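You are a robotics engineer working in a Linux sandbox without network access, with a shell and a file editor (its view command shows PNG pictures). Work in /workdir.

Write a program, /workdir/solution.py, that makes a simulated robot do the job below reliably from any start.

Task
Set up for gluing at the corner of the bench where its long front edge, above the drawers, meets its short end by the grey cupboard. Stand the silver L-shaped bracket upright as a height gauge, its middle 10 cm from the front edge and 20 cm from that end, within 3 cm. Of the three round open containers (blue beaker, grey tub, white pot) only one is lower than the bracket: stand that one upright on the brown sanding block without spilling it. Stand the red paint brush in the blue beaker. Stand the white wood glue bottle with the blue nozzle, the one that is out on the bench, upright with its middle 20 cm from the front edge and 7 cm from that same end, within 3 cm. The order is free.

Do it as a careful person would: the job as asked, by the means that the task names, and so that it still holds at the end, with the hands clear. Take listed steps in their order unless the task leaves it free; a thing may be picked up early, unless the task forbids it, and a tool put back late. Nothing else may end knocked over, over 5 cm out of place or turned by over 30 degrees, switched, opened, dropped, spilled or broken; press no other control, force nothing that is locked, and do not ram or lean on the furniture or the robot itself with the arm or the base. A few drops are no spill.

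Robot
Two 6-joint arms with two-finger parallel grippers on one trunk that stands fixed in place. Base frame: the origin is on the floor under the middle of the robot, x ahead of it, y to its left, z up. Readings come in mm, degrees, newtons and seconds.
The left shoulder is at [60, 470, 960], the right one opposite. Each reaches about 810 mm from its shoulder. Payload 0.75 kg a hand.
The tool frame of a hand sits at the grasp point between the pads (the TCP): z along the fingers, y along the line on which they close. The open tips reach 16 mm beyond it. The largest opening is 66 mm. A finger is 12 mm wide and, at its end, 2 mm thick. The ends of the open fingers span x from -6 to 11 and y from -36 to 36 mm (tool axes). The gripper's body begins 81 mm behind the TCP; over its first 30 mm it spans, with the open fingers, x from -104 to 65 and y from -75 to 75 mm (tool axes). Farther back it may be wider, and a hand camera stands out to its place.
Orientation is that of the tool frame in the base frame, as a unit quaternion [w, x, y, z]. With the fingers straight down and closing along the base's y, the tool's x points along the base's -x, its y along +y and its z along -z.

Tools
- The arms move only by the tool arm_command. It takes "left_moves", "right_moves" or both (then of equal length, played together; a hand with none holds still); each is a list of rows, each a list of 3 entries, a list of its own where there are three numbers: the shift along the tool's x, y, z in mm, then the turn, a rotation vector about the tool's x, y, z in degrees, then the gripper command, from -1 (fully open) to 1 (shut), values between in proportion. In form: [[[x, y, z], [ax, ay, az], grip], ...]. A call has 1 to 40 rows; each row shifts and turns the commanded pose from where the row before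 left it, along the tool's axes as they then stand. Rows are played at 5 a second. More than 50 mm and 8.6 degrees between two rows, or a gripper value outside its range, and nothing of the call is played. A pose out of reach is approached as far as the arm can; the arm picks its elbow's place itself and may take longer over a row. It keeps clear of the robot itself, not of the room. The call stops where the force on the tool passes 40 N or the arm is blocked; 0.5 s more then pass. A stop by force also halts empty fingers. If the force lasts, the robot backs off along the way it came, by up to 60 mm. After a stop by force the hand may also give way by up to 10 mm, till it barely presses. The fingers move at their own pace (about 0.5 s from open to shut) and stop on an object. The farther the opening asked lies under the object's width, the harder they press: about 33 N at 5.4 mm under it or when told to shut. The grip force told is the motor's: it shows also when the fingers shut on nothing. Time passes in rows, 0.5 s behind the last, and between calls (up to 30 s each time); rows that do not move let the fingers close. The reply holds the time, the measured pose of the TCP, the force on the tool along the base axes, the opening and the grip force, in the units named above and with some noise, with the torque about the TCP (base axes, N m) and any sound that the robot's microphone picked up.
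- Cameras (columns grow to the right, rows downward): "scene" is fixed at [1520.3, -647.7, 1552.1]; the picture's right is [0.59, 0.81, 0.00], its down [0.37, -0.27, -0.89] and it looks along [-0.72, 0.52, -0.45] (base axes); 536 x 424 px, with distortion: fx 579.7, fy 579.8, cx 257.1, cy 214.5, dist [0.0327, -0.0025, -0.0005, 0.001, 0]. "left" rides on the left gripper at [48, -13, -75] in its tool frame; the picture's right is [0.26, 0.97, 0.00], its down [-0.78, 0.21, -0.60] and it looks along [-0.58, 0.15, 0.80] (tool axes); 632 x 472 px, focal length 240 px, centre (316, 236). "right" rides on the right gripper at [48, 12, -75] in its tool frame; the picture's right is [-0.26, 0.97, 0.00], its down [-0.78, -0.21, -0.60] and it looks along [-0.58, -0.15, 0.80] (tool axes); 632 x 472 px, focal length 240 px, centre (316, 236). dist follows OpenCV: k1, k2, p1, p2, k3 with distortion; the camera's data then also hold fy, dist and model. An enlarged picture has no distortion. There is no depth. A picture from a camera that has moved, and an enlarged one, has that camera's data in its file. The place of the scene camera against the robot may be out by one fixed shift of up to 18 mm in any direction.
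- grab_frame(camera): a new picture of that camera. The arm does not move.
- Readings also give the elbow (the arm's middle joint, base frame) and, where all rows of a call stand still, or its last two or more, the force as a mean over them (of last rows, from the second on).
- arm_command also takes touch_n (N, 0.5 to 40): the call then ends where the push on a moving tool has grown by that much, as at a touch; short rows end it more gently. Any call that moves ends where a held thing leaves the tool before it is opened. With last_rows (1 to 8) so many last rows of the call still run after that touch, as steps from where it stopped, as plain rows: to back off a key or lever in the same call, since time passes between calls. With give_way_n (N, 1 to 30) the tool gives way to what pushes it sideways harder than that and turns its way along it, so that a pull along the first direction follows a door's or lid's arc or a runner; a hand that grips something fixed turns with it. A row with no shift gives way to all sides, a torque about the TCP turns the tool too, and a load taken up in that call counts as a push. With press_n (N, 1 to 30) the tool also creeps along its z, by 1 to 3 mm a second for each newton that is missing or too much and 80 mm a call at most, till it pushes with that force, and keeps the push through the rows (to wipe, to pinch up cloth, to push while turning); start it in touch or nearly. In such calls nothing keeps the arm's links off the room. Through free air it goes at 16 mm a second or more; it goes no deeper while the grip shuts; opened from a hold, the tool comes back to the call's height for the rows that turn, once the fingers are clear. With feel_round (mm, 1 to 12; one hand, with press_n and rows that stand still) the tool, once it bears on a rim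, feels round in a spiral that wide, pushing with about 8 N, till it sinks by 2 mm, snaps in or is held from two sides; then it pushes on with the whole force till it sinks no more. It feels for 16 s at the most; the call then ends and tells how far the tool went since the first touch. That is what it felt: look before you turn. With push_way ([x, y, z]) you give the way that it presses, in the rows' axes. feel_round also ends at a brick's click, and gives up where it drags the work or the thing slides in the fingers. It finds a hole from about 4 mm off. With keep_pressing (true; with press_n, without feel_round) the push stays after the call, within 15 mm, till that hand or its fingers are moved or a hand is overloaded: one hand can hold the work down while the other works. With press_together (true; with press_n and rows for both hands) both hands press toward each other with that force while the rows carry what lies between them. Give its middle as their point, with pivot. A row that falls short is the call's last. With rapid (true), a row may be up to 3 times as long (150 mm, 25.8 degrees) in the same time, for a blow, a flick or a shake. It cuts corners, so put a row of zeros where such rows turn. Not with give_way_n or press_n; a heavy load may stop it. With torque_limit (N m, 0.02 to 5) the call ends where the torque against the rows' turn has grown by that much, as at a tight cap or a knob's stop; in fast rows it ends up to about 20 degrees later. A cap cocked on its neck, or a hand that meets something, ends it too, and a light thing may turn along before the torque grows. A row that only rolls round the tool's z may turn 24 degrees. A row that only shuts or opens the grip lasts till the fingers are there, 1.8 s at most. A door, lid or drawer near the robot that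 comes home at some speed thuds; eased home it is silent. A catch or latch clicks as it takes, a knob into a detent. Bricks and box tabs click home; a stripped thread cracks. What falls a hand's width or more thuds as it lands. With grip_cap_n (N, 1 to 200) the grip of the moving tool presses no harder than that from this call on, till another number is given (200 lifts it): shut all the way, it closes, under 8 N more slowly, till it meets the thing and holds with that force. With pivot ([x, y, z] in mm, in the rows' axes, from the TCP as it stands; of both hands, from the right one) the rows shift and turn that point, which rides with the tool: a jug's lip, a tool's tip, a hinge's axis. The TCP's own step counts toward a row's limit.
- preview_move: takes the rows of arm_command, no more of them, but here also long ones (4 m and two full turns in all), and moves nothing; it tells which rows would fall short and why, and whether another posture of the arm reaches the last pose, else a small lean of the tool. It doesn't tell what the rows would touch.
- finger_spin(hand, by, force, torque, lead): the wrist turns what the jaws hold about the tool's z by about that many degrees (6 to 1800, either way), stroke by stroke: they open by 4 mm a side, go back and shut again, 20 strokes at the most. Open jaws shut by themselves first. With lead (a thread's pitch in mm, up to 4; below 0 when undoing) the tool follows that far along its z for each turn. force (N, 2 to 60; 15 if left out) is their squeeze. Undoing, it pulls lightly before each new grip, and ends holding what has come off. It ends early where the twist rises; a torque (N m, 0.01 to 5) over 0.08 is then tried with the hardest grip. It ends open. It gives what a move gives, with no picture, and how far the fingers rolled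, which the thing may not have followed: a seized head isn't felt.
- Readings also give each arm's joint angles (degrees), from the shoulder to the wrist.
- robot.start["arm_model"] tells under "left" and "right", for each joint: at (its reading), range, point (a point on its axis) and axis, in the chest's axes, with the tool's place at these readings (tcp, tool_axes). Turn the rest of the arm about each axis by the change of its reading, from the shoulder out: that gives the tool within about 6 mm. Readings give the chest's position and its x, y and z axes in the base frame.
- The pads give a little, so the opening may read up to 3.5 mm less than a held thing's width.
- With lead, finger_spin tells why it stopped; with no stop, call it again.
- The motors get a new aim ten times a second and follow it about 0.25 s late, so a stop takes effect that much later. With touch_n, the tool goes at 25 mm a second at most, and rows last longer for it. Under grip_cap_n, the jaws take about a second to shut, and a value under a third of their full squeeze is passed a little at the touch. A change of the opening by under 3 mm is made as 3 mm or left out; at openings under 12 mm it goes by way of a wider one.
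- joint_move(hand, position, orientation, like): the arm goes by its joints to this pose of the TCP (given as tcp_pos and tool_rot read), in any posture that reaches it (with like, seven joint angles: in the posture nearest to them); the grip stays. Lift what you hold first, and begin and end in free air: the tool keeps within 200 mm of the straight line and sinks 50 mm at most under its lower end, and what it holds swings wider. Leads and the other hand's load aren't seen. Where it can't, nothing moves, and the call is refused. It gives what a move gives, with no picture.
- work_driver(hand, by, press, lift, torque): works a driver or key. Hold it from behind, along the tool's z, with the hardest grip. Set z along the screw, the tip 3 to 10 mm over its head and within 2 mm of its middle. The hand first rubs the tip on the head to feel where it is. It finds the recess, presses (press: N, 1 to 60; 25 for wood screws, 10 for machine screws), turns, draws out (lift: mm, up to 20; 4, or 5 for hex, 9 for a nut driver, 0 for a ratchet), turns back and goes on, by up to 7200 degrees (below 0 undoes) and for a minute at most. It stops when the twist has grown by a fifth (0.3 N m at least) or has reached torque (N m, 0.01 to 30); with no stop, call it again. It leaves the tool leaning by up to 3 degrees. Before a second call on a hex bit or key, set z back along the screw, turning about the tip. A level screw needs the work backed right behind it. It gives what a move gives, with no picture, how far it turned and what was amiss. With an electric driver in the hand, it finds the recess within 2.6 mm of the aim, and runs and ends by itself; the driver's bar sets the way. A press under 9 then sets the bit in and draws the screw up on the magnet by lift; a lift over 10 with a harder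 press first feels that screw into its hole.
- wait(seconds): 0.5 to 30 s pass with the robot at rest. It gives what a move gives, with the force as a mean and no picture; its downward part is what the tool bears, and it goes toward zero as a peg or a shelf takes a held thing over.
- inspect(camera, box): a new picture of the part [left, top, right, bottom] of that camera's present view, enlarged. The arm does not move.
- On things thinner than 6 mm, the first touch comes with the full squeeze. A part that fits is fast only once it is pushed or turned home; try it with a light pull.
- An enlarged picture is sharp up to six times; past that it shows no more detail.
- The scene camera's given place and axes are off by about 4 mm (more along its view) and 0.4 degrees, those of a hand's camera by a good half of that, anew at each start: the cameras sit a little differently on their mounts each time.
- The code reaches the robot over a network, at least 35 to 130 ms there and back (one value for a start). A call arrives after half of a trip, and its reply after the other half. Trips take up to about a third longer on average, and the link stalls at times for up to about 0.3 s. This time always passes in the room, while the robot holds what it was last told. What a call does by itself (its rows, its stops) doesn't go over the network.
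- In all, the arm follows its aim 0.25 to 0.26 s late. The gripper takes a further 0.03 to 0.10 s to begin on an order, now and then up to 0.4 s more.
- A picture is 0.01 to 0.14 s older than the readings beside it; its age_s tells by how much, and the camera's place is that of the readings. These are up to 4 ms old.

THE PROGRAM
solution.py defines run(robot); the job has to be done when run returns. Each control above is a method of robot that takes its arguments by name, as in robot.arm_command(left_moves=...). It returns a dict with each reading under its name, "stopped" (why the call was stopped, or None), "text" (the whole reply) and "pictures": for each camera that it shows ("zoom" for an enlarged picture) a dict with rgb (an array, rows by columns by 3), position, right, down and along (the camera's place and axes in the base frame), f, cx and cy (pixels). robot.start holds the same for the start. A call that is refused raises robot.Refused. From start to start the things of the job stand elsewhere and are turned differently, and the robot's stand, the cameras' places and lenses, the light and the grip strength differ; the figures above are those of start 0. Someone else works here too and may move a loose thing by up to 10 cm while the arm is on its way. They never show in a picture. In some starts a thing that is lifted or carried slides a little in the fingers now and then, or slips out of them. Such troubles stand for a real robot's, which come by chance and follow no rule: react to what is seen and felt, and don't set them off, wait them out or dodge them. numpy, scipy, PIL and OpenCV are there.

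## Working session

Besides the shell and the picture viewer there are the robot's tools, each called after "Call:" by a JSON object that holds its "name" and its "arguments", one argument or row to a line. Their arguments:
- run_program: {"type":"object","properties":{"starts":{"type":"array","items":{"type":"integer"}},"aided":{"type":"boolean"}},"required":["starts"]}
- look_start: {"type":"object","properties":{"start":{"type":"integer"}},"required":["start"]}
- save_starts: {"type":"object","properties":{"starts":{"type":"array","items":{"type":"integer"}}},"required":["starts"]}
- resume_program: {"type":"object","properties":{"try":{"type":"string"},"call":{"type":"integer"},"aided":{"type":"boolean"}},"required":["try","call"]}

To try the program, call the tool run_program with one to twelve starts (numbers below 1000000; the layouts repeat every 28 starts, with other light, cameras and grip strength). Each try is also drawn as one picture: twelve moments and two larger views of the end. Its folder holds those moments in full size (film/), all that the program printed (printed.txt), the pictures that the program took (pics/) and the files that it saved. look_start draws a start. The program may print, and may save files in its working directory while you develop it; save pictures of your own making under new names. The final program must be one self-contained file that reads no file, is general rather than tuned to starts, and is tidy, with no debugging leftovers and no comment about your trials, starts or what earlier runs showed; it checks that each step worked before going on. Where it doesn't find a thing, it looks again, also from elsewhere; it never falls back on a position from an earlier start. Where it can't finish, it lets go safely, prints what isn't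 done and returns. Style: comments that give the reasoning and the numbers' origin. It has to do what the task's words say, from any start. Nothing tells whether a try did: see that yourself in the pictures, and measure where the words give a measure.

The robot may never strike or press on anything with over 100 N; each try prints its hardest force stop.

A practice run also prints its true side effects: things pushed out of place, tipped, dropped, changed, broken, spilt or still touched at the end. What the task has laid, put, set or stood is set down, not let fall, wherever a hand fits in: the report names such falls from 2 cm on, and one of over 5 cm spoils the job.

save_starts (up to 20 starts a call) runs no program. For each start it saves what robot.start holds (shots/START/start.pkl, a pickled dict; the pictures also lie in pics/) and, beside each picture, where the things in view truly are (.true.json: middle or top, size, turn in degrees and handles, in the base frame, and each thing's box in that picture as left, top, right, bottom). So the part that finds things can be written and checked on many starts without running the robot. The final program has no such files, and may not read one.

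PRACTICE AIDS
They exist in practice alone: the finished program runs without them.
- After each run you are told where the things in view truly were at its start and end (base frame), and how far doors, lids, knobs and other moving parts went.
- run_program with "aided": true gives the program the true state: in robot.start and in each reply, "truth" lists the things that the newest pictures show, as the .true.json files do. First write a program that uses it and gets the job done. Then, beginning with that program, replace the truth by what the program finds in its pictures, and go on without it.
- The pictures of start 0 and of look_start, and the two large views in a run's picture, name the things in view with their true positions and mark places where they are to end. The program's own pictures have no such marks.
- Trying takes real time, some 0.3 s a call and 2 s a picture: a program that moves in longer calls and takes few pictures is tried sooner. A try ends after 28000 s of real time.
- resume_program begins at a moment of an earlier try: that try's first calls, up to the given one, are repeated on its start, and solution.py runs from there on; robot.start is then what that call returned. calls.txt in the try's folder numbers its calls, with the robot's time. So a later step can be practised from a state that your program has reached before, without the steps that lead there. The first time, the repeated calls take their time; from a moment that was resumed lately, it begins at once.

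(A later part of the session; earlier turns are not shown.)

```bash
cd /workdir; cat src/h_job.py
```

```text
# ---------------------------------------------------------------- the job

# The pot, 40 mm high, is the only container lower than the 60 mm bracket (beaker 80, tub 85).
# The bracket goes first, while the hand still has room round it, and the tall bottle last,
# because at its place it stands in the left arm's way.
ORDER = "bracket", "pot", "brush", "bottle"
PLACES = {"bracket": (100, 200), "bottle": (200, 70)}  # from the front edge and from the end
SUPPORT = {"pot": "block", "brush": "beaker"}
AIMS = {"bracket": "the bracket standing at its place", "pot": "the white pot standing on the sanding block",
        "brush": "the brush standing in the beaker", "bottle": "the glue bottle standing at its place"}

LEAN = 14.0  # the brush's tilt when its foot is in the beaker's middle and its neck at the rim
FOOT = np.array([88, 0, 6.5])  # the middle of the bristles' ends, in the brush's frame
HOVER = 112.0  # how far the brush is first held above its place in the 80 mm beaker
HANDOVER = 3.0  # the cost of passing the brush to the other hand, on the scale of Planner.cost
AWKWARD = 2.8  # from this cost on, a grip on the lying brush has one finger too high
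PATIENCE = 6  # failures of one step after which it is given up


class Grip(NamedTuple):
    """The squeeze, and the range of openings that shows the thing to be between the pads."""
    force: float
    narrowest: float
    widest: float


# Widths: bracket 2.5 or 40, pot 60, cap 29, brush 11 to 41. Only the thin pot needs a cap on the squeeze.
GRIPS = {"bracket": Grip(200, 0.5, 44), "pot": Grip(20, 50, 65), "bottle": Grip(200, 22, 40), "brush": Grip(200, 6, 46)}


def stands(thing):
    return thing.name == "pot" or thing.name != "brush" and thing.pose[2, 2] > 0.9


def grips_on(thing):
    """Ways to grip a thing: tool poses in its frame, the opening to come with, and a cost each.

    The far places are in reach only with the fingers tilted forward, and the camera goes
    underneath, because the box across from it stands out twice as far.
    """
    if thing.name == "bracket":  # by a plate: on its faces, or else on its edges, which hold less well
        heading, tilt = grid([90, -90, 0, 180], np.arange(35, 66 if stands(thing) else 81, 5))
        on_edges = heading % 180 == 0
        return (shift(-28.7, 0, 42) @ pointing(heading, tilt) @ shift(z=-9),
                np.where(on_edges, 62, 30), 2 * on_edges + ((tilt - 50) / 30) ** 2)
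    if thing.name == "pot":  # from outside and low down, where it tapers to less than the opening
        heading, tilt = grid(np.arange(0, 360, 10), [40, 47, 54])
        return shift(z=15) @ pointing(heading, tilt) @ shift(z=-9), np.full(len(tilt), OPEN), ((tilt - 50) / 20) ** 2
    if thing.name == "bottle":  # by the cap, which suits every heading and lets it hang upright
        heading, tilt = grid(np.arange(0, 360, 10), range(50, 91, 10) if stands(thing) else range(20, 121, 10))
        return shift(z=143) @ pointing(heading, tilt) @ shift(z=-7), np.full(len(tilt), 54), ((tilt - 70) / 30) ** 2
    # The brush, across its handle or ferrule, from whichever side is on top.
    # The tips go 10 mm past its middle line, or till their lowest corner meets the bench.
    at, turn, sideways, pitch = grid([-62, -44, -24, 30], [0, 180], np.arange(-15, 16, 5), np.arange(-50, 51, 10))
    top = max(range(0, 360, 90), key=lambda roll: (thing.pose @ spin(0, roll))[2, 2])
    width = np.interp(at, [-62, -44, -24, 30], [11] * 4 if top % 180 else [24.5, 21, 16, 41])
    freedom = 1 if is_level(thing.pose) else 2  # a handle off the bench leaves room to come from the side
    tools = (thing.pose @ shift(at, 0, 6.5) @ spin(0, top) @ spin(2, turn)
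             @ spin(0, freedom * sideways) @ spin(1, 180 + pitch))
    above = tools[:, 2, 3] - BENCH - 6 * abs(tools[:, 2, 0]) - (width / 2 + 1) * abs(tools[:, 2, 1])
    return (np.linalg.inv(thing.pose) @ shift(z=-np.minimum(above, 10)) @ tools @ shift(z=-TIP),
            np.maximum(width + 18, 34), (sideways / 11) ** 2 + (pitch / 70) ** 2 + ((at + 10) / 60) ** 2)


def grips_in_air():
    """Ways to take the brush's handle from the other hand, across its width or its thickness."""
    at, side, angle, roll = grid([-70, -55, -24], [0, 90, 180, 270], [50, 65, 80, 95], [0, 180])
    tools = shift(at, 0, 6.5) @ spin(0, side) @ spin(1, 90 + angle) @ spin(2, roll) @ shift(z=-6)
    return tools, np.where(side % 180, 36, 46), ((at + 62) / 40) ** 2


class Job:
    def __init__(self, robot):
        self.link = Link(robot)
        self.arms = self.left, self.right = Arm(self.link, "left"), Arm(self.link, "right")
        self.things = {thing.name: thing for thing in make_things()}
        self.scene = Scene(self.link, self.arms, self.things)
        self.plan = Planner(self.scene)
        self.random, self.unease, self.surveys = np.random.default_rng(0), 0, 0

    def other(self, arm):
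        return self.right if arm is self.left else self.left

    def support(self, name):
        """What a thing is to end on or in; None for the bench."""
        return self.things.get(SUPPORT.get(name))

    def holder(self):
        return next((arm for arm in self.arms if arm.held), None)

    def varied(self, costs):
        """After failures some chance enters the costs, so that the same choice is not made again."""
        return costs + self.unease * self.random.random(len(costs))

    # ---- moving and looking

    def travel(self, arm, pose):
        path = self.plan.route(arm, arm.q, arm.chain.joints(pose), np.array([12, 15, 20, 20, 20, 25.0]))
        arm.follow(path, 22 if arm.held else 40)

    def rest(self, *arms):
        for arm in arms:
            x, y, z, *turn = SURVEY[arm.side][-1]
            pose = shift(x, y, z) @ pointing(*turn)
            if abs(arm.q - arm.chain.joints(pose)).max() > 5:
                self.travel(arm, pose)
            if arm.asked < OPEN:  # the fingers hide least when wide open
                arm.set_jaws(OPEN)

    def room(self, arm, path):
        return self.plan.room(arm, path, arm.opening, arm.held and (arm.held, arm.grip))

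    def retreat(self, arm, ways):
        """Go by whichever of the ways (mm back along the fingers, mm up) has most room."""
        now, choices = arm.pose, []
        for back, up in ways:
            path = arm.line(now, shift(z=up) @ now @ shift(z=-back))
            if (Chain.strain(path) < NEVER).all() and abs(np.diff(np.vstack([arm.q, path]), axis=0)).max() < 20:
                choices.append((np.minimum(self.room(arm, path), 25).mean() + up / 50, path))
        if choices:
            arm.follow(max(choices, key=lambda choice: choice[0])[1], 10)

    def tour(self, arm):
        """Views from an arm's survey poses; on later tours these are shifted, to see from elsewhere."""
        views = []
        for numbers in SURVEY[arm.side][:-1]:
            scatter = bool(self.surveys) * self.random.uniform(-1, 1, (30, 6)) * (30, 30, 8, 12, 5, 10)
            x, y, z, *turn = (numbers + scatter).T
            poses = shift(x, y, z) @ pointing(*turn)
            able = poses[self.plan.cost(arm, poses, arm.opening, least=15) < NEVER]
            with suppress(Blocked):  # by the other arm; the remaining views will do
                for pose in able[:1]:
                    self.travel(arm, pose)
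                    views.append(self.scene.eyes.shoot(arm, TILES))
        self.rest(arm)
        return views

    def survey(self):
        """Look from all round with each free hand, and find everything afresh."""
        free, first, views = [arm for arm in self.arms if not arm.held], self.scene.bench is None, []
        if not first:
            for arm in free:  # straight up first, as something may stand where it is not expected
                if arm.balls()[:, 2].min() < BENCH + TALLEST:
                    self.retreat(arm, [(0, 150), (40, 120), (0, 90), (40, 50), (0, 0)])
            self.rest(*free)
        self.plan.floor = BENCH + TALLEST
        try:
            self.rest(*free[::-1])
            for arm in self.arms:
                views += self.tour(arm) if arm in free else []
                views.append(self.scene.eyes.shoot(arm, TILES))
        finally:
            self.plan.floor = BENCH
            self.surveys += 1
        if first:
            self.scene.eyes.calibrate(views)
        self.scene.find_all(views)

    # ---- taking and leaving

    def best_grip(self, arm, thing, grips, later=None):
        """The cheapest grip that is in reach and has room; `later` rates a grip for what follows."""
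        tools, openings, costs = grips
        costs = self.varied(costs)
        for opening in np.unique(openings):
            these = openings == opening
            costs[these] += self.plan.cost_in(arm, thing.pose @ tools[these], opening, spare=[thing])
        best = NEVER, None, None
        for k in np.argsort(costs)[:200]:
            if costs[k] < best[0]:
                cost = costs[k] + (later(arm, tools[k], openings[k]) if later else 0)
                best = min(best, (cost, tools[k], openings[k]), key=lambda choice: choice[0])
        return best

    def take(self, arm, thing, choice):
        """Go in and grip, looking again on the way in case the thing has been moved.

        The aim is finest at 28 mm, just before the tips pass the thing: the pot leaves them 3 mm a side.
        """
        _, grip, opening = choice
        if grip is None:
            raise Blocked(f"no way to grip the {thing.name}")
        log('grip', thing.name, arm.side, round(choice[0], 2), opening, arm.chain.joints(thing.pose @ grip).round(), 'at %.0f side %.0f pitch %.0f' % (grip[0, 3] + 16 * grip[0, 2], np.degrees(np.arcsin(abs(grip[2, 1]))), np.degrees(np.arcsin(grip[0, 2]))))
        arm.opened = opening
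        arm.set_jaws(opening)
        self.travel(arm, thing.pose @ grip @ shift(z=-BACK))
        for back, within, nudges in (BACK, 6, 4), (28, 2.5, 4), (0, 3, 2):
            tool = thing.pose @ grip
            if back < BACK:
                arm.slide(tool @ shift(z=-back), 10 if back else 6)
            arm.settle(tool @ shift(z=-back), within, nudges)
            log('  settle', back, np.linalg.norm(twist_between(arm.pose, tool @ shift(z=-back))[:3]))
            self.scene.look(thing)
            if thing.period != 360:  # gripped on its axis: its turn does not matter
                grip = np.linalg.solve(thing.pose, shift(*(thing.pose @ grip - tool)[:3, 3]) @ tool)
        if thing.name == "brush" and carry(thing.pose @ grip, [(0, 0, TIP)])[0, 2] < BENCH + 8:
            arm.asked = opening - 10
            arm.slide(shift(z=-6) @ thing.pose @ grip, 4)  # the tips must stay down on the bench as they close
        force, narrowest, widest = GRIPS[thing.name]
        arm.set_jaws(0, grip_cap_n=force)
        off = twist_between(thing.pose @ grip, arm.pose)
        log('  closed', arm.opening, self.link.state[arm.side + '_finger_force'], off.round(1))
        if not narrowest < arm.opening < widest:
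            arm.set_jaws(opening)
            raise Trouble(f"the fingers missed the {thing.name}")
        off[1] = 0  # the fingers have pushed it to their middle
        arm.held, arm.grip, arm.troubles = thing, np.linalg.inv(grip @ screw(off)), 0.0

    def best_hand(self, thing, later):
        """The arm that suits best, and its grip. The left one is nearer to the corner, so it is favoured."""
        choices = {arm: self.best_grip(arm, thing, grips_on(thing), later) for arm in self.arms}
        arm = min(self.arms, key=lambda arm: choices[arm][0] + (arm is self.right))
        return arm, choices[arm]

    def lift(self, arm, thing, choice):
        self.take(arm, thing, choice)
        goal = shift(z=LIFT) @ arm.pose
        arm.slide(goal, 6)
        arm.settle(goal, 7, 3)
        self.scene.look(thing)

    def cost_if(self, moved, pose, thing, later):
        """The cost of the best grip on a thing, if it or another one were at that pose."""
        here, moved.pose = moved.pose, pose
        cost = self.best_hand(thing, later)[1][0]
        moved.pose = here
        return cost

    def set_aside(self, thing, places):
        arm, choice = self.best_hand(thing, lambda *how: self.rate_places(thing, places, *how).min())
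        self.lift(arm, thing, choice)
        self.put(arm, lambda: places)
        self.rest(arm)

    def make_room(self, thing, later):
        """No grip will do: set aside what was put in its way, or in the end the thing itself, to grip it anew."""
        for blocker in (self.things[name] for name in ("bottle", "bracket", "pot") if self.done(name)):
            if self.cost_if(blocker, None, thing, later) < NEVER:
                poses, costs = self.spare_places(blocker)
                for taken in blocker.pose, thing.pose:
                    costs += np.maximum(220 - np.linalg.norm((poses - taken)[:, :2, 3], axis=1), 0) / 15
                log('MAKE ROOM', blocker.name)
                return self.set_aside(blocker, (poses, costs))
        if self.unease > 1 and thing.name != "brush" and self.best_hand(thing, None)[1][0] < NEVER:
            poses, costs = self.spare_places(thing)
            some = np.argsort(costs + 6 * self.random.random(len(costs)))[:30]
            log('MAKE ROOM', 'regrip')
            regrips = [self.cost_if(thing, pose, thing, later) for pose in poses[some]]
            self.set_aside(thing, (poses[some], costs[some] + regrips))

    def pick(self, thing, later):
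        self.rest(*self.arms)
        self.scene.look(thing)
        arm, choice = self.best_hand(thing, later)
        if choice[0] >= NEVER:
            self.make_room(thing, later)
            arm, choice = self.best_hand(thing, later)
        self.lift(arm, thing, choice)

    def let_go(self, arm):
        """Open, and leave along the fingers; a little higher, as the soft arm sags when it turns back."""
        arm.held = None
        arm.set_jaws(arm.opened)
        arm.slide(shift(z=10) @ arm.pose @ shift(z=-BACK), 10)

    @staticmethod
    def level_way(start, goals):
        """x, y, z and turn of an upright thing now, and LIFT above each goal."""
        start = np.r_[start[:3, 3], bearing(start[:3, 0])]
        return start, np.c_[goals[:, :3, 3] + (0, 0, LIFT), start[3] + wrap(bearing(goals[:, :3, 0]) - start[3])]

    @staticmethod
    def level_joints(arm, grip, points):
        x, y, z, yaw = np.moveaxis(points, -1, 0)
        return arm.chain.joints(flat(x, y, yaw, z) @ grip)

    def rate_places(self, thing, places, arm, grip, opening):
        """The cost of setting a thing down at each of the places, with the tool at `grip` in its frame."""
        poses, costs = places
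        if stands(thing):  # the wrist must get there without turning over, as the thing has to stay upright
            ends = np.broadcast_arrays(*self.level_way(thing.pose, poses))
            way = self.level_joints(arm, grip, np.linspace(*ends, 12))
            steps = np.nan_to_num(abs(np.diff(way, axis=0)).max((0, 2)), nan=360)
< truncated lines 286-325 >
...n room."""
        off, way, yaw = grid([9, 18], np.radians(np.arange(0, 360, 60)), np.arange(0, 360, 15))
        off, way, yaw = np.r_[np.zeros(24), off], np.r_[np.zeros(24), way], np.r_[yaw[:24], yaw]
        poses = flat(from_end + off * np.cos(way), from_front + off * np.sin(way), yaw, 0)
        return self.scene.bench @ poses, (off / 10) ** 2

    def on_block(self):
        yaw = np.arange(0, 360, 10)
        return flat(*self.things["block"].pose[:2, 3], yaw, BENCH + BLOCK), np.zeros(len(yaw))

    def spare_places(self, thing):
        """Poses for setting a thing aside, the nearer the cheaper. The board begins 270 mm back and 370 along.

        The brush may go on any side, and 10 mm short of the bench if the finger tips stand out beyond it.
        """
        along, behind, yaw = grid(np.arange(70, 500, 50), np.arange(70, 400, 50), np.arange(0, 360, 30))
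        frames = (self.scene.bench @ flat(along, behind, yaw, 0))[(behind < 200) | (along < 290)]
        stances = zip(*grid([0, 90, 180, 270], [0], [0, 10])) if thing.name == "brush" else [(0, 0)]
        poses = np.vstack([frames @ thing.stance(*stance) for stance in stances])
        return poses, (np.linalg.norm((poses - thing.pose)[:, :2, 3], axis=1) / 50 + (poses[:, 2, 3] - BENCH) / 8)

    # ---- the brush

    def in_beaker(self):
        """Poses of the brush in the beaker: upright, leaning on the rim, and a cost.

        The heavy bristles go down, onto the beaker's 4 mm floor, so that it cannot tip the beaker.
        It should lean away from the bottle's way, toward the front and the far end.
        """
        turn, side = grid(np.arange(0, 360, 15), [-1, 1])
        foot = flat(*self.things["beaker"].pose[:2, 3], turn, BENCH + 4)
        upright, leaning = (foot @ spin(1, 90 + lean) @ shift(*-FOOT) for lean in (0 * side, LEAN * side))
        way = (leaning - upright)[:, :3, 0] @ self.scene.bench[:3, :3] / np.sin(np.radians(LEAN))
        return upright, leaning, 1 + way @ (0.8, -0.6, 0)

    def rate_dips(self, arm, grip, opening):
        """The cost of each of those poses, with the tool at `grip` in the brush's frame."""
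        upright, leaning, costs = self.in_beaker()
        brush = self.things["brush"]
        load = brush, np.linalg.inv(grip)
        return (costs + self.plan.cost(arm, shift(z=HOVER) @ upright @ grip, opening, load=load, alone=True)
                + self.plan.cost(arm, upright @ grip, opening, spare=[brush], alone=True)
                + self.plan.cost_in(arm, leaning @ grip, opening, spare=[brush], alone=True))

    def second_grips(self, taker):
        """The grips in the air, each with the cost of bringing the brush into the beaker by it."""
        tools, openings, costs = grips_in_air()
        return tools, openings, costs + [self.rate_dips(taker, *how).min() for how in zip(tools, openings)]

    @staticmethod
    def beside(grips, first, opened):
        """The same grips, with the cost of coming close to a hand that has the grip `first`."""
        tools, openings, costs = grips
        own = placed(first, hand_balls(opened))
        gaps = np.array([apart(placed(tool @ shift(z=[0, -20, -45]), hand_balls(opening)), own).min()
                         if cost < NEVER else 0 for tool, opening, cost in zip(*grips)])
        return tools, openings, costs + (np.maximum(20 - gaps, 0) / 10) ** 2 + NEVER * (gaps < 5)

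    def hand_over(self, giver, taker):
        """Meet low over the bench, with the brush turned so that the other hand's grip suits the beaker."""
        brush = giver.held
        tools, openings, costs = grips = self.beside(self.second_grips(taker), np.linalg.inv(giver.grip), giver.opened)
        along, behind, height, *turn = grid([150, 220, 290, 340], [70, 140], [90, 130, 170],
                                            range(0, 360, 30), [0, 30, 60, 90], range(0, 360, 30))
        offers = self.scene.bench @ shift(along, behind, height) @ pointing(*turn)
        total = self.plan.cost_in(giver, offers, giver.opened, load=(brush, giver.grip), least=15, alone=True)
        offers, total = offers[total < 4], self.varied(total[total < 4])
        total += self.plan.risk(brush, offers @ giver.grip) / 2
        total += np.min([costs[k] + self.plan.cost_in(taker, offers @ giver.grip @ tools[k], openings[k],
                                                      spare=[brush], least=10, alone=True)
                         for k in np.argsort(costs)[:16]], axis=0)
        if not (total < NEVER).any():
            raise Blocked("no place to hand the brush over")
        log('handover', total.min().round(2), np.linalg.solve(self.scene.bench, offers[total.argmin()])[:3, 3], giver.chain.joints(offers[total.argmin()]).round())
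        self.travel(giver, offers[total.argmin()])
        giver.settle(offers[total.argmin()], 8, 2)
        self.scene.look(brush)
        self.take(taker, brush, self.best_grip(taker, brush, grips))
        self.let_go(giver)
        self.scene.look(brush)

    def draw_near(self):
        """Lay a fingertip on the brush, best on its ferrule, and draw it to where it can be gripped better.

        Far out and lying across the arm's reach, it could be gripped only with one finger high.
        """
        brush, arm = self.things["brush"], self.right
        at, tilt = grid([25, 42, 2, -62], [42, 50, 58])

        def touches():
            tips = carry(brush.pose, np.c_[at, 0 * at, 0 * at + 6.5]) + (0, 0, 6.5 + 13 * abs(brush.pose[2, 1]))
            return shift(*tips.T) @ pointing(bearing(tips - arm.chain.shoulder), tilt) @ shift(-6, 0, -TIP)

        efforts = self.plan.cost_in(arm, touches(), 0, spare=[brush], least=8) + abs(at - 25) / 12 + (tilt - 42) / 12
        k, choices = efforts.argmin(), []
        tools, _, costs = grips_on(brush)
        others = [thing for thing in self.things.values() if thing is not brush and thing.pose is not None]
        for pull in spots(np.arange(-100, 1, 20), np.arange(-100, 101, 20), [0]):
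            way = shift(*np.linspace(0 * pull, pull, 8).T)
            poses = way @ brush.pose
            gaps = np.min([thing.gap(carry(poses, brush.balls()[:, :3])) for thing in others], axis=(0, 2))
            if (np.linalg.solve(self.scene.bench, poses[-1])[1, 3] > 45  # not up to the front edge
                    and gaps[-1] > 30 and gaps.min() >= min(gaps[0], 15)
                    and self.plan.cost(arm, way @ touches()[k], 0, spare=[brush], least=8).max() < NEVER):
                best = (costs + Chain.strain(arm.chain.joints(poses[-1] @ tools))).min()
                choices.append((best + np.linalg.norm(pull) / 100, pull))
        _, pull = min(choices, key=lambda choice: choice[0], default=(NEVER, np.zeros(3)))
        if np.linalg.norm(pull) < 30 or efforts[k] >= NEVER:
            return
        log('draw', round(efforts[k], 2), at[k], tilt[k], pull, arm.chain.joints(touches()[k]).round())
        arm.set_jaws(0)
        self.travel(arm, shift(z=30) @ touches()[k])
        arm.settle(shift(z=25) @ touches()[k])
        self.scene.look(brush)
        pressed = shift(z=-7) @ touches()[k]  # some 4 N, by the joints' softness
        arm.slide(pressed, 6)
        arm.slide(shift(*pull) @ pressed, 8)
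        arm.slide(shift(z=60) @ arm.pose)
        brush.pose = shift(*pull) @ brush.pose

    def pick_brush(self):
        """Take the brush by the grip that leaves the easiest way into the beaker, with or without a handover."""
        brush = self.things["brush"]
        self.rest(*self.arms)
        if min(self.best_grip(arm, brush, grips_on(brush))[0] for arm in self.arms) > AWKWARD:
            self.draw_near()
        seconds = {arm: self.second_grips(self.other(arm)) for arm in self.arms}
        self.pick(brush, lambda arm, *how: min(self.rate_dips(arm, *how).min(),
                                               HANDOVER + self.beside(seconds[arm], *how)[2].min()))

    def stand_brush(self):
        brush = self.things["brush"]
        if not self.holder():
            self.pick_brush()
        arm = self.holder()
        if self.rate_dips(arm, np.linalg.inv(arm.grip), arm.opened).min() > HANDOVER + 2:
            self.hand_over(arm, self.other(arm))
            arm = self.holder()
        self.rest(self.other(arm))
        costs = self.varied(self.rate_dips(arm, np.linalg.inv(arm.grip), arm.opened))
        if costs.min() >= NEVER:
            raise Blocked("no room to bring the brush into the beaker")
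        log('dip', arm.side, costs.min().round(2))

        def tool(above, leaning=False):
            return shift(z=above) @ self.in_beaker()[leaning][costs.argmin()] @ np.linalg.inv(arm.grip)

        # The bristles have 10 mm of play in the beaker's mouth. The first look is from so high
        # that they are clear of the rim even if the brush has slid down in the fingers.
        self.travel(arm, tool(HOVER))
        for above, within in (HOVER, 6), (90, 3):
            arm.settle(tool(above), within, point=carry(arm.grip, [FOOT])[0])
            self.scene.look(self.things["beaker"])
        arm.settle(tool(84), point=carry(arm.grip, [FOOT])[0])
        arm.slide(tool(6), 9)
        arm.slide(tool(4, leaning=True), 6)  # let go upright, it would topple against the rim
        arm.slide(tool(-3, leaning=True), 4)
        log('  down', twist_between(tool(0, True), arm.pose).round(1), self.link.state[arm.side + '_force'])
        brush.pose = arm.pose @ arm.grip
        self.let_go(arm)
        self.scene.look(brush)

    # ---- the whole job

    def step(self, name):
        thing, support = self.things[name], self.support(name)
        for needed in thing, support or thing:
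            if needed.lost:
                raise Blocked(f"the {needed.name} was not found")
        if name == "brush":
            self.stand_brush()
        elif name == "pot":
            self.move(thing, self.on_block, support)
        else:
            self.move(thing, partial(self.on_bench, *PLACES[name]))

    def done(self, name):
        """Whether a thing was last seen as the task wants it, with a margin for what sight may be off."""
        thing, support = self.things[name], self.support(name)
        if thing.lost or support and support.lost or any(arm.held is thing for arm in self.arms):
            return False
        pose = np.linalg.solve(support.pose if support else self.scene.bench, thing.pose)
        if name == "brush":  # steep, with its lower end down inside the 80 mm beaker
            x, y, z = min(carry(pose, [FOOT, FOOT * (-1, 1, 1)]), key=lambda end: end[2])
            return abs(pose[2, 0]) > 0.7 and np.hypot(x, y) < 34 and z < 30
        x, y, z = pose[:3, 3]
        if name == "pot":  # the block's top is 110 x 62 mm
            return pose[2, 2] > 0.98 and z > 20 and abs(x) < 35 and abs(y) < 15
        return pose[2, 2] > 0.98 and z < 10 and np.hypot(*np.subtract((y, x), PLACES[name])) < 23

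    def confirm(self):
        """Take the hands away and look over the result."""
        self.rest(*self.arms)
        for name in ORDER:
            if not self.things[name].lost:
                self.scene.look(self.things[name])

    def recover(self, trouble):
        """Get clear after a trouble, and look afresh unless it is known what has changed."""
        for arm in self.arms:
            if arm.held:
                arm.held.pose = arm.pose @ arm.grip
                if arm.opening < GRIPS[arm.held.name].narrowest:
                    arm.held = None
        for arm in self.arms:
            room = self.room(arm, arm.q[None])[0]
            if arm.held and room < -3:  # the brush is inside the beaker
                self.retreat(arm, [(0, 100), (0, 60)])
            if not arm.held and arm.asked == 0 and arm.opening > 0.5:  # shut on something by chance
                arm.set_jaws(arm.opened)
            if not arm.held and room < 25:
                self.retreat(arm, [(BACK, 0), (50, 25), (25, 45), (0, 50), (35, 0), (0, 25)])
        if not isinstance(trouble, Moved):
            self.survey()

    def give_up(self):
        """The last resort: lower what is still held till it meets something, let go, and leave."""
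        for arm in self.arms:
            with suppress(*self.link.failures):
                if arm.held:
                    points = carry(arm.pose @ arm.grip, arm.held.balls()[:, :3])
                    drops = np.arange(0, points[:, 2].min() - BENCH + 3, 3)
                    for thing in self.things.values():
                        if thing is not arm.held and thing.pose is not None:
                            inside = thing.gap(points - drops[:, None, None] * (0, 0, 1)).min(1) < 0
                            drops = drops[np.cumsum(inside) == 0]
                    arm.slide(shift(z=-drops.max(initial=0)) @ arm.pose, 5)
                    self.let_go(arm)
            with suppress(*self.link.failures):
                self.rest(arm)

    def work(self):
        """Do the steps in their order; one that is blocked waits till another has been done."""
        failures, blocked, trouble = Counter(), Counter(), Trouble("nothing has been seen yet")
        while failures[None] < PATIENCE:  # None counts what goes wrong between the steps
            name = None
            try:
                if trouble:
                    self.recover(trouble)
                    trouble = None
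                    tell(self)
                arm = self.holder()
                waiting = [name for name in ORDER if not self.done(name) and failures[name] < PATIENCE]
                if arm and (arm.troubles >= 2 or arm.held.name not in waiting):  # set it down and start over
                    log('ASIDE')
                    arm.troubles = 0  # if there is no room for that, it goes on with the grip as it is
                    places = self.spare_places(arm.held)
                    self.put(arm, lambda: places)
                elif waiting:
                    name = arm.held.name if arm else min(waiting, key=blocked.__getitem__)
                    self.unease = min(int(failures[name]), 2)
                    log('STEP', name)
                    self.step(name)
                    failures[name] += 0.25  # so that doing it over and over comes to an end, too
                    blocked.clear()
                else:
                    self.confirm()
                    if all(self.done(name) or failures[name] >= PATIENCE for name in ORDER):
                        return
            except self.link.failures as error:
                log('TROUBLE', type(error).__name__, error, *([] if isinstance(error, Trouble) else [traceback.format_exc()]))
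                print(f"Trouble: {error}")
                trouble, weight = error, 0.25 if isinstance(error, Moved) else 1  # a mere shift costs little
                failures[name] += weight
                blocked[name] += isinstance(error, Blocked)
                for arm in self.arms:
                    arm.troubles += weight
        self.give_up()
```

```bash
cd /workdir; awk 'NR>100 && NR<420' runs/023_start1004/calls.txt | cut -c1-110 | grep -v arm_command | head -220
```

```text
103 157.9 s grab_frame
104 157.9 s inspect
105 158.0 s grab_frame
106 158.1 s inspect
112 184.7 s grab_frame
113 184.8 s inspect
114 184.8 s inspect
115 184.9 s inspect
117 188.0 s grab_frame
118 188.1 s inspect
119 188.2 s inspect
120 188.2 s inspect
122 194.5 s grab_frame
123 194.6 s inspect
124 194.6 s inspect
125 194.7 s inspect
127 197.0 s grab_frame
128 197.0 s inspect
129 197.1 s inspect
130 197.1 s inspect
133 207.4 s grab_frame
134 207.5 s inspect
135 207.5 s inspect
136 207.6 s inspect
138 211.2 s grab_frame
139 211.3 s inspect
140 211.3 s inspect
141 211.4 s inspect
143 214.4 s grab_frame
144 214.5 s inspect
145 214.6 s inspect
146 214.6 s inspect
149 229.4 s grab_frame
150 229.5 s inspect
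151 229.6 s inspect
152 229.6 s inspect
155 239.6 s grab_frame
156 239.7 s inspect
157 239.7 s inspect
158 239.8 s inspect
160 243.2 s grab_frame
161 243.2 s inspect
162 243.3 s inspect
163 243.3 s inspect
165 251.0 s grab_frame
166 251.0 s inspect
167 251.1 s inspect
168 251.1 s inspect
170 254.6 s grab_frame
171 254.7 s inspect
172 254.7 s inspect
173 254.8 s inspect
174 257.3 s grab_frame
175 257.4 s inspect
176 257.4 s grab_frame
177 257.5 s inspect
181 267.5 s grab_frame
182 267.6 s inspect
183 267.7 s grab_frame
184 267.8 s inspect
187 271.0 s grab_frame
188 271.0 s inspect
189 271.1 s grab_frame
190 271.2 s inspect
196 298.2 s grab_frame
197 298.3 s inspect
198 298.4 s inspect
199 298.4 s inspect
201 301.3 s grab_frame
202 301.4 s inspect
203 301.4 s inspect
204 301.5 s inspect
206 307.0 s grab_frame
207 307.1 s inspect
208 307.1 s inspect
209 307.2 s inspect
211 309.1 s grab_frame
212 309.1 s inspect
213 309.2 s inspect
214 309.2 s inspect
217 319.4 s grab_frame
218 319.5 s inspect
219 319.5 s inspect
220 319.6 s inspect
222 323.0 s grab_frame
223 323.0 s inspect
224 323.1 s inspect
225 323.1 s inspect
227 326.6 s grab_frame
228 326.6 s inspect
229 326.7 s inspect
230 326.7 s inspect
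233 342.5 s grab_frame
234 342.6 s inspect
235 342.6 s inspect
236 342.7 s inspect
239 352.6 s grab_frame
240 352.6 s inspect
241 352.7 s inspect
242 352.8 s inspect
244 356.8 s grab_frame
245 356.9 s inspect
246 356.9 s inspect
247 357.0 s inspect
249 363.8 s grab_frame
250 363.9 s inspect
251 363.9 s inspect
252 364.0 s inspect
254 367.8 s grab_frame
255 367.8 s inspect
256 367.9 s inspect
257 367.9 s inspect
258 370.3 s grab_frame
259 370.4 s inspect
260 370.5 s grab_frame
261 370.5 s inspect
264 379.7 s grab_frame
265 379.8 s inspect
266 379.9 s grab_frame
267 379.9 s inspect
270 383.1 s grab_frame
271 383.1 s inspect
272 383.2 s grab_frame
273 383.3 s inspect
275 385.8 s grab_frame
276 385.8 s inspect
277 385.9 s grab_frame
278 386.0 s inspect
282 390.7 s grab_frame
283 390.7 s inspect
284 390.8 s grab_frame
285 390.9 s inspect
287 396.5 s grab_frame
288 396.6 s inspect
289 396.6 s grab_frame
290 396.7 s inspect
295 404.9 s grab_frame
296 405.0 s inspect
297 405.0 s grab_frame
298 405.1 s inspect
300 415.7 s grab_frame
301 415.8 s inspect
302 415.8 s grab_frame
303 415.9 s inspect
306 425.9 s grab_frame
307 426.0 s inspect
308 426.2 s grab_frame
309 426.2 s inspect
313 430.4 s grab_frame
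314 430.4 s inspect
315 430.5 s grab_frame
316 430.6 s inspect
320 440.5 s grab_frame
321 440.6 s inspect
322 440.7 s grab_frame
323 440.8 s inspect
326 450.2 s grab_frame
327 450.3 s inspect
328 450.4 s grab_frame
329 450.4 s inspect
331 453.1 s grab_frame
332 453.1 s inspect
333 453.2 s grab_frame
334 453.3 s inspect
338 457.6 s grab_frame
339 457.7 s inspect
340 457.8 s grab_frame
341 457.8 s inspect
347 464.3 s grab_frame
348 464.4 s inspect
349 464.5 s grab_frame
350 464.5 s inspect
353 477.2 s grab_frame
354 477.3 s inspect
355 477.3 s grab_frame
356 477.4 s inspect
359 488.6 s grab_frame
360 488.7 s inspect
361 488.7 s grab_frame
362 488.8 s inspect
364 491.4 s grab_frame
365 491.4 s inspect
366 491.5 s grab_frame
367 491.6 s inspect
369 494.4 s grab_frame
370 494.4 s inspect
371 494.5 s grab_frame
372 494.6 s inspect
376 500.5 s grab_frame
377 500.6 s inspect
378 500.6 s grab_frame
379 500.7 s inspect
385 526.7 s grab_frame
386 526.7 s inspect
387 526.8 s grab_frame
388 526.9 s inspect
391 529.6 s grab_frame
392 529.6 s inspect
393 529.7 s grab_frame
394 529.8 s inspect
397 532.3 s grab_frame
398 532.3 s inspect
399 532.4 s grab_frame
400 532.5 s inspect
407 547.8 s grab_frame
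408 547.9 s inspect
409 548.0 s grab_frame
410 548.0 s inspect
413 553.7 s grab_frame
414 553.8 s inspect
415 553.9 s grab_frame
416 553.9 s inspect
```

```bash
cd /workdir; cat > dev/sheet.py <<'EOF'
import sys, glob, cv2, numpy as np
run=sys.argv[1]; ims=[]
for n in sys.argv[2:]:
    f=glob.glob(f'{run}/pics/{int(n):03d}_*.png')[0]
    im=cv2.imread(f); im=cv2.resize(im,(474,354))
    cv2.putText(im,f.split('/')[-1],(5,20),0,0.6,(0,255,0),2); ims.append(im)
while len(ims)%4: ims.append(0*ims[0])
cv2.imwrite('o.png',np.vstack([np.hstack(ims[i:i+4]) for i in range(0,len(ims),4)]))
EOF
python dev/sheet.py runs/023_start1004 103 104 105 106 181 182 183 184 187 188 189 190; cat dev/run_dev.py; cat dev/rp.py; cat dev/tones.py; cat build.sh final.sh
```

```text
import pickle,traceback,time
np.set_printoptions(suppress=True,linewidth=200)
LOG=open('log.txt','w')
class Rec:
    def __init__(s,robot):s.robot=robot;s.start=robot.start;s.Refused=robot.Refused;s.calls=[];s.truth={};s.clock=0
    def __getattr__(s,name):
        def call(**k):
            r=getattr(s.robot,name)(**k);s.clock=r.get('clock',s.clock)
            s.calls.append((name,k,{a:b for a,b in r.items() if a!='pictures'}))
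            if r.get('stopped'):log('STOP',r['stopped'][:14],*[(r[s+'_force'],np.delete(r[s+'_joint angles'],2).round().astype(int).tolist()) for s in('left','right') if s+'_moves' in k])
            for t in r.get('truth') or ():
                if 'centre' in t:s.truth[t['name']]=t
            return r
        return call
REC=None
EVENTS=[]
def log(*a):
    if a[0]=='TROUBLE':EVENTS.append('%d %s'%(len(REC.calls),str(a[2]).replace('stopped in row','').replace('the ','')[:48]))
    print(len(REC.calls),'%.0fs'%REC.clock,*a,file=LOG,flush=True)
def tell(job):
    log('KNOWN',*['%s %s'%(t.name[:3],'LOST' if t.lost else '%d,%d,%d/%d'%(*t.pose[:3,3],bearing(t.pose[:3,0]))+('' if t.pose[2,2]>.9999 else ' up%s'%t.pose[2,:3].round(2))) for t in job.things.values()])
LOOKS=[]
def hook(name):
    f=getattr(Scene,name)
    def g(self,arg,*a,**k):
        LOOKS.append(dict(kind=name,call=len(REC.calls),focus=getattr(arg,'name',None),bench=self.bench,poses={n:t.pose for n,t in self.things.items()},
            arms=[dict(error=a.error,wood=a.wood,held=a.held and a.held.name,grip=a.grip,opened=a.opened) for a in self.arms]))
        return f(self,arg,*a,**k)
    setattr(Scene,name,g)
hook('look');hook('find_all')
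def run(robot):
    global REC
    REC=Rec(robot);job=Job(REC)
    try:
        job.work();print('done',[n for n in ORDER if job.done(n)])
        tell(job)
    except Exception as e:
        log(traceback.format_exc());print(repr(e))
    pickle.dump(({a:b for a,b in robot.start.items() if a!='pictures'},REC.calls,LOOKS),open('calls.pkl','wb'))
# offline replay of the looks of a dev run
import sys,pickle,time,glob,os,json
for f in sorted(glob.glob('/workdir/src/*.py')): exec(compile(open(f).read(),f,'exec'))
np.set_printoptions(suppress=True,linewidth=200,precision=2)
QUIET=[False]
def log(*a):
    if not QUIET[0]:print(*a)
NAMES=dict(beaker='water beaker',block='sanding block',bottle='glue bottle',tub='glue tub',brush='paint brush',pot='glue pot',bracket='angle bracket')
class Run:
    def __init__(s,run):
        s.run=run=run if os.path.exists(run) else '/workdir/runs/'+run
        s.start,s.calls,s.looks=pickle.load(open(run+'/calls.pkl','rb'))
        files=sorted((f for f in glob.glob(run+'/pics/*.png') if not os.path.basename(f).startswith('000_')),key=lambda f:int(os.path.basename(f).split('_')[0]))
        idx=[i for i,c in enumerate(s.calls) if c[0] in('grab_frame','inspect')]
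        s.file=dict(zip(idx,files[-len(idx):]));s.Refused=KeyboardInterrupt
    def pic(s,i):
        f=s.file[i];d=json.load(open(f[:-3]+'json'));d['rgb']=cv2.imread(f)[...,::-1].copy();return d
    def state(s,call):
        return next((c[2] for c in s.calls[:call][::-1] if 'left_tcp_pos' in c[2]),s.start)
    def truth(s,call):
        out={}
        for c in s.calls[:call]:
            for t in c[2].get('truth') or ():out[t['name']]=t
        return out
    def grab_frame(s,camera):
        assert s.calls[s.at][0]=='grab_frame',s.at;s.at+=1;return {'pictures':{camera:s.pic(s.at-1)}}
    def inspect(s,camera,box):
        if s.calls[s.at][0]!='inspect':return {'pictures':{'zoom':s.pic(s.at-1)}}
        s.at+=1;return {'pictures':{'zoom':s.pic(s.at-1)}}
    def job(s,k):
        L=s.looks[k];job=Job(s);job.link.state=s.state(L['call']);s.at=L['call'];job.scene.bench=L['bench']
        for n,p in L['poses'].items():job.things[n].pose=p;job.things[n].lost=p is None
        for a,d in zip(job.arms,L['arms']):
            a.error,a.wood,a.grip=d['error'],d['wood'],d['grip'];a.held=job.things.get(d['held']);a.forget_aim()
            a.opened=d.get('opened',OPEN)
            if a.held:a.held.pose=a.pose@a.grip
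        return job
    def view(s,job,i):
        """the view whose grab_frame is call index i"""
        arm=job.arms[s.calls[i][1]['camera']=='right'];keep=job.link.state;job.link.state=s.state(i);pics=[s.pic(i)];j=i+1
        while j<len(s.calls) and s.calls[j][0]=='inspect':pics.append(s.pic(j));j+=1
        v=View(arm,pics,job.arms[arm is job.arms[0]]);job.link.state=keep;return v
    def views(s,job,k):
        L=s.looks[k];out=[]
        if L['kind']=='look':
            i=L['call']
            while i<len(s.calls) and s.calls[i][0] in('grab_frame','inspect') and len(out)<2:
                if s.calls[i][0]=='grab_frame':out.append(s.view(job,i))
                i+=1
        else:
            lo=s.looks[k-1]['call']+4 if k else 0
            out=[s.view(job,i) for i in range(lo,L['call']) if s.calls[i][0]=='grab_frame']
        return out
    def list(s):
        for k,L in enumerate(s.looks):print(k,L['kind'],L['call'],L['focus'],[a['held'] for a in L['arms']])
def draw(view,things,at=None,size=420,out=420):
    im=view.image[...,:3].copy();z=out/size
    c=view.project(at) if at is not None else np.array(im.shape[1::-1])/2
    M=np.array([[z,0,out/2-z*c[0]],[0,z,out/2-z*c[1]]]);im=cv2.warpAffine(im,M,(out,out),flags=cv2.INTER_AREA if z<1 else cv2.INTER_LINEAR)
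    for t,pose,col in things:
        for p in view.project(carry(pose,t.marks(carry(np.linalg.inv(pose),[view.pose[:3,3]])[0])[0][:,:3])):cv2.circle(im,tuple((M@[*p,1]).round().astype(int).tolist()),1,col,-1)
    return im
def save(ims,name,cols=4):
    while len(ims)%cols and len(ims)>cols:ims.append(ims[0]*0)
    cv2.imwrite('/workdir/'+name,np.vstack([np.hstack(ims[i:i+cols]) for i in range(0,len(ims),cols)])[...,::-1])
def span(view,at,mm):return int(view.lens[0,0]*mm/np.linalg.norm(view.pose[:3,3]-at))
if __name__=='__main__' and len(sys.argv)>1 and sys.argv[0].endswith('rp.py'):
    r=Run(sys.argv[1])
    if len(sys.argv)==2:r.list()
    else:
        ims=[]
        for k in map(int,sys.argv[2:]):
            job=r.job(k);views=r.views(job,k);f=job.things[r.looks[k]['focus']];held=[a.held for a in job.arms if a.held];before={t:t.pose for t in job.things.values() if t.pose is not None};r.at=r.looks[k]['call']
            try:job.scene.look(f)
            except Trouble as e:print('!!',e)
            at=carry(before[f],f.balls()[:,:3]).mean(0)
            for v in views:ims.append(draw(v,[(t,p,(255,0,0)) for t,p in before.items()]+[(t,t.pose,(0,255,0)) for t in {f,*held} if t.pose is not None],at,min(1100,span(v,at,190))))
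        save(ims,'o.png')
exec(open('/workdir/dev/rp.py').read().split("if __name__")[0])
QUIET[0]=True
if os.environ.get('P'):exec(open(os.environ['P']).read())
import collections;T=collections.defaultdict(list)
for d in sorted(glob.glob('/workdir/runs/02[012]*/calls.pkl'))[::2]:
    r=Run(os.path.dirname(d))
    for k,L in enumerate(r.looks[:-1]):
        if L['kind']!='look' or r.looks[k+1]['kind']!='look':continue
        job=r.job(k);t=job.things[L['focus']]
        if np.abs(r.looks[k+1]['poses'][t.name]-t.pose).max()>4:continue
        for s in map(Sight,r.views(job,k)):
            for (m,w),c in zip(job.scene.shown(t,t.pose,s)[1:],t.patches):
                if (w>.5).sum()>4:T[t.name,c].append(s.read(s.view.project(carry(t.pose[None],m[w>.5,:3])),s.tones,1)[0,:,:3])
for k,v in T.items():
    a=np.array([np.median(x,0) for x in v]);print(k,len(v),*np.percentile(a,[2,10,50,90,98],axis=0).T,COLOURS[k[1]],sep='\n   ' if 0 else ' ')
cd /workdir; cat src/*.py dev/run_dev.py > solution.py
cd /workdir; cat src/*.py dev/final_run.py | grep -vE '^\s*(log|tell)\(' > solution.pyTraceback (most recent call last):
  File "/workdir/dev/sheet.py", line 4, in <module>
    f=glob.glob(f'{run}/pics/{int(n):03d}_*.png')[0]
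      ~~~~~~~~~~~~~~~~~~~~~~~~~~~~~~~~~~~~~~~~~~~^^^
IndexError: list index out of range
```

View /workdir/o.png

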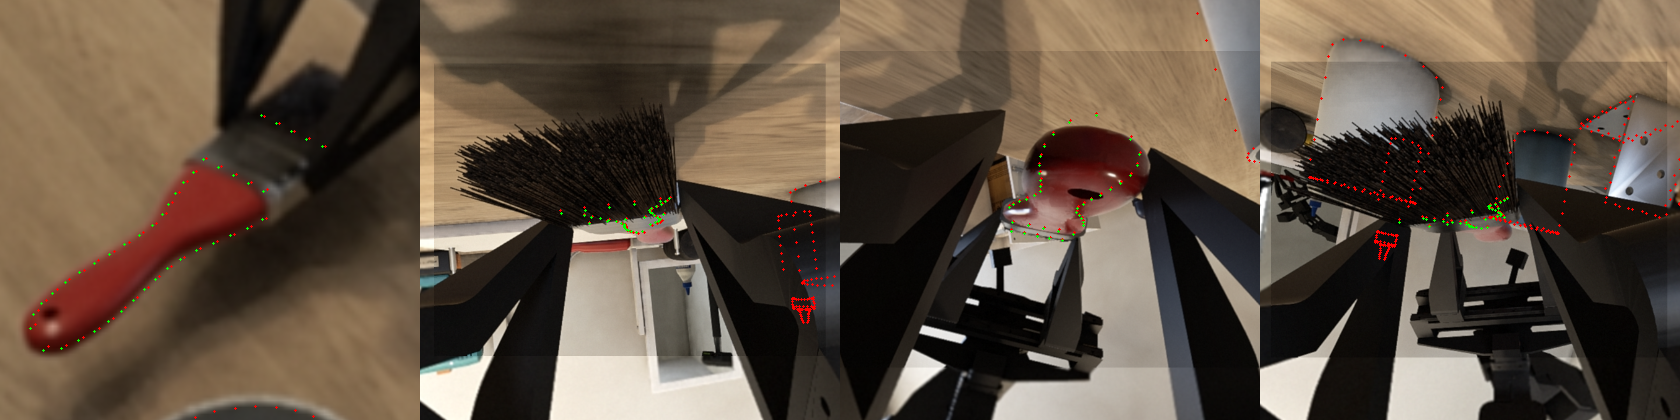

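```bash
cd /workdir; ls runs/023_start1004/pics/*.png | xargs -n1 basename | tr '\n' ' ' | cut -c1-3500; echo; sed -n 95,112p runs/023_start1004/calls.txt;  sed -n 172,197p runs/023_start1004/calls.txt
```

```text
000_left.png 000_right.png 000_scene.png 008_left.png 009_zoom.png 010_zoom.png 011_zoom.png 013_left.png 014_zoom.png 015_zoom.png 016_zoom.png 019_left.png 020_zoom.png 021_zoom.png 022_zoom.png 024_left.png 025_zoom.png 026_zoom.png 027_zoom.png 031_left.png 032_zoom.png 033_zoom.png 034_zoom.png 036_left.png 037_zoom.png 038_zoom.png 039_zoom.png 042_left.png 043_zoom.png 044_zoom.png 045_zoom.png 050_right.png 051_zoom.png 052_zoom.png 053_zoom.png 056_right.png 057_zoom.png 058_zoom.png 059_zoom.png 061_right.png 062_zoom.png 063_zoom.png 064_zoom.png 067_right.png 068_zoom.png 069_zoom.png 070_zoom.png 072_right.png 073_zoom.png 074_zoom.png 075_zoom.png 076_left.png 078_zoom.png 079_right.png 080_zoom.png 085_left.png 086_zoom.png 087_right.png 088_zoom.png 090_left.png 091_zoom.png 092_right.png 093_zoom.png 095_left.png 096_zoom.png 097_right.png 098_zoom.png 103_left.png 104_zoom.png 105_right.png 106_zoom.png 109_left.png 110_zoom.png 111_right.png 112_zoom.png 118_left.png 119_zoom.png 120_right.png 121_zoom.png 129_left.png 130_zoom.png 131_zoom.png 132_zoom.png 134_left.png 135_zoom.png 136_zoom.png 137_zoom.png 140_left.png 141_zoom.png 142_zoom.png 143_zoom.png 145_left.png 146_zoom.png 147_zoom.png 148_zoom.png 152_left.png 153_zoom.png 154_zoom.png 155_zoom.png 157_left.png 158_zoom.png 159_zoom.png 160_zoom.png 162_left.png 163_zoom.png 164_zoom.png 165_zoom.png 169_right.png 170_zoom.png 171_zoom.png 172_zoom.png 176_right.png 177_zoom.png 178_zoom.png 179_zoom.png 181_right.png 182_zoom.png 183_zoom.png 184_zoom.png 186_right.png 187_zoom.png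 188_zoom.png 189_zoom.png 192_right.png 193_zoom.png 194_zoom.png 195_zoom.png 196_left.png 197_zoom.png 198_right.png 199_zoom.png 203_left.png 204_zoom.png 205_right.png 206_zoom.png 210_left.png 211_zoom.png 212_right.png 213_zoom.png 220_left.png 221_zoom.png 222_zoom.png 223_zoom.png 225_left.png 226_zoom.png 227_zoom.png 228_zoom.png 231_left.png 232_zoom.png 233_zoom.png 234_zoom.png 236_left.png 237_zoom.png 238_zoom.png 239_zoom.png 242_left.png 243_zoom.png 244_zoom.png 245_zoom.png 247_left.png 248_zoom.png 250_zoom.png 251_zoom.png 253_left.png 254_zoom.png 255_zoom.png 256_zoom.png 260_right.png 261_zoom.png 262_zoom.png 263_zoom.png 266_right.png 267_zoom.png 268_zoom.png 269_zoom.png 271_right.png 272_zoom.png 273_zoom.png 274_zoom.png 277_right.png 278_zoom.png 279_zoom.png 280_zoom.png 282_right.png 283_zoom.png 284_zoom.png 285_zoom.png 286_left.png 287_zoom.png 288_right.png 289_zoom.png 292_left.png 293_zoom.png 294_right.png 295_zoom.png 299_left.png 300_zoom.png 301_right.png 302_zoom.png 304_left.png 305_zoom.png 306_right.png 307_zoom.png 311_left.png 312_zoom.png 313_right.png 314_zoom.png 316_left.png 317_zoom.png 318_right.png 319_zoom.png 325_left.png 326_zoom.png 327_right.png 328_zoom.png 330_left.png 331_zoom.png 332_right.png 333_zoom.png 336_left.png 337_zoom.png 338_right.png 340_zoom.png 344_left.png 345_zoom.png 346_right.png 347_zoom.png 351_left.png 352_zoom.png 353_right.png 354_zoom.png 358_left.png 359_zoom.png 360_right.png 361_zoom.png 363_left.png 364_zoom.png 365_right.png 366_zoom.png 370_left.png 371_zoom.png 372_right.png 373_zoom.png 379_left.png 380_zoom.png 381_right.png 382_zoom.png 386_left.png 387_zoom.png 388_right.png 389_zoom.png 392_left.png 393_zoom.png 394_right.png 395_zoom.png 397_left.png 398_zoom.png 399_right.png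 400_zoom.png 402_left.png 403_zoom.png 404_right.png 405_zoom.png 409_left.png 410_zoom.png 411_right

95 148.9 s grab_frame
96 148.9 s inspect
97 149.0 s grab_frame
98 149.1 s inspect
99 150.5 s arm_command
100 152.7 s arm_command
101 154.7 s arm_command
102 157.8 s arm_command
103 157.9 s grab_frame
104 157.9 s inspect
105 158.0 s grab_frame
106 158.1 s inspect
107 164.1 s arm_command
108 172.2 s arm_command
109 173.8 s arm_command
110 182.7 s arm_command
111 184.7 s arm_command
112 184.7 s grab_frame
172 254.7 s inspect
173 254.8 s inspect
174 257.3 s grab_frame
175 257.4 s inspect
176 257.4 s grab_frame
177 257.5 s inspect
178 259.0 s arm_command
179 266.7 s arm_command
180 267.5 s arm_command
181 267.5 s grab_frame
182 267.6 s inspect
183 267.7 s grab_frame
184 267.8 s inspect
185 270.1 s arm_command
186 270.9 s arm_command
187 271.0 s grab_frame
188 271.0 s inspect
189 271.1 s grab_frame
190 271.2 s inspect
191 274.5 s arm_command
192 279.9 s arm_command
193 287.9 s arm_command
194 296.8 s arm_command
195 298.2 s arm_command
196 298.2 s grab_frame
197 298.3 s inspect
```

```bash
cd /workdir; python dev/sheet.py runs/023_start1004 118 119 120 121 203 204 205 206 210 211 212 213
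```

```text
(no output)
```

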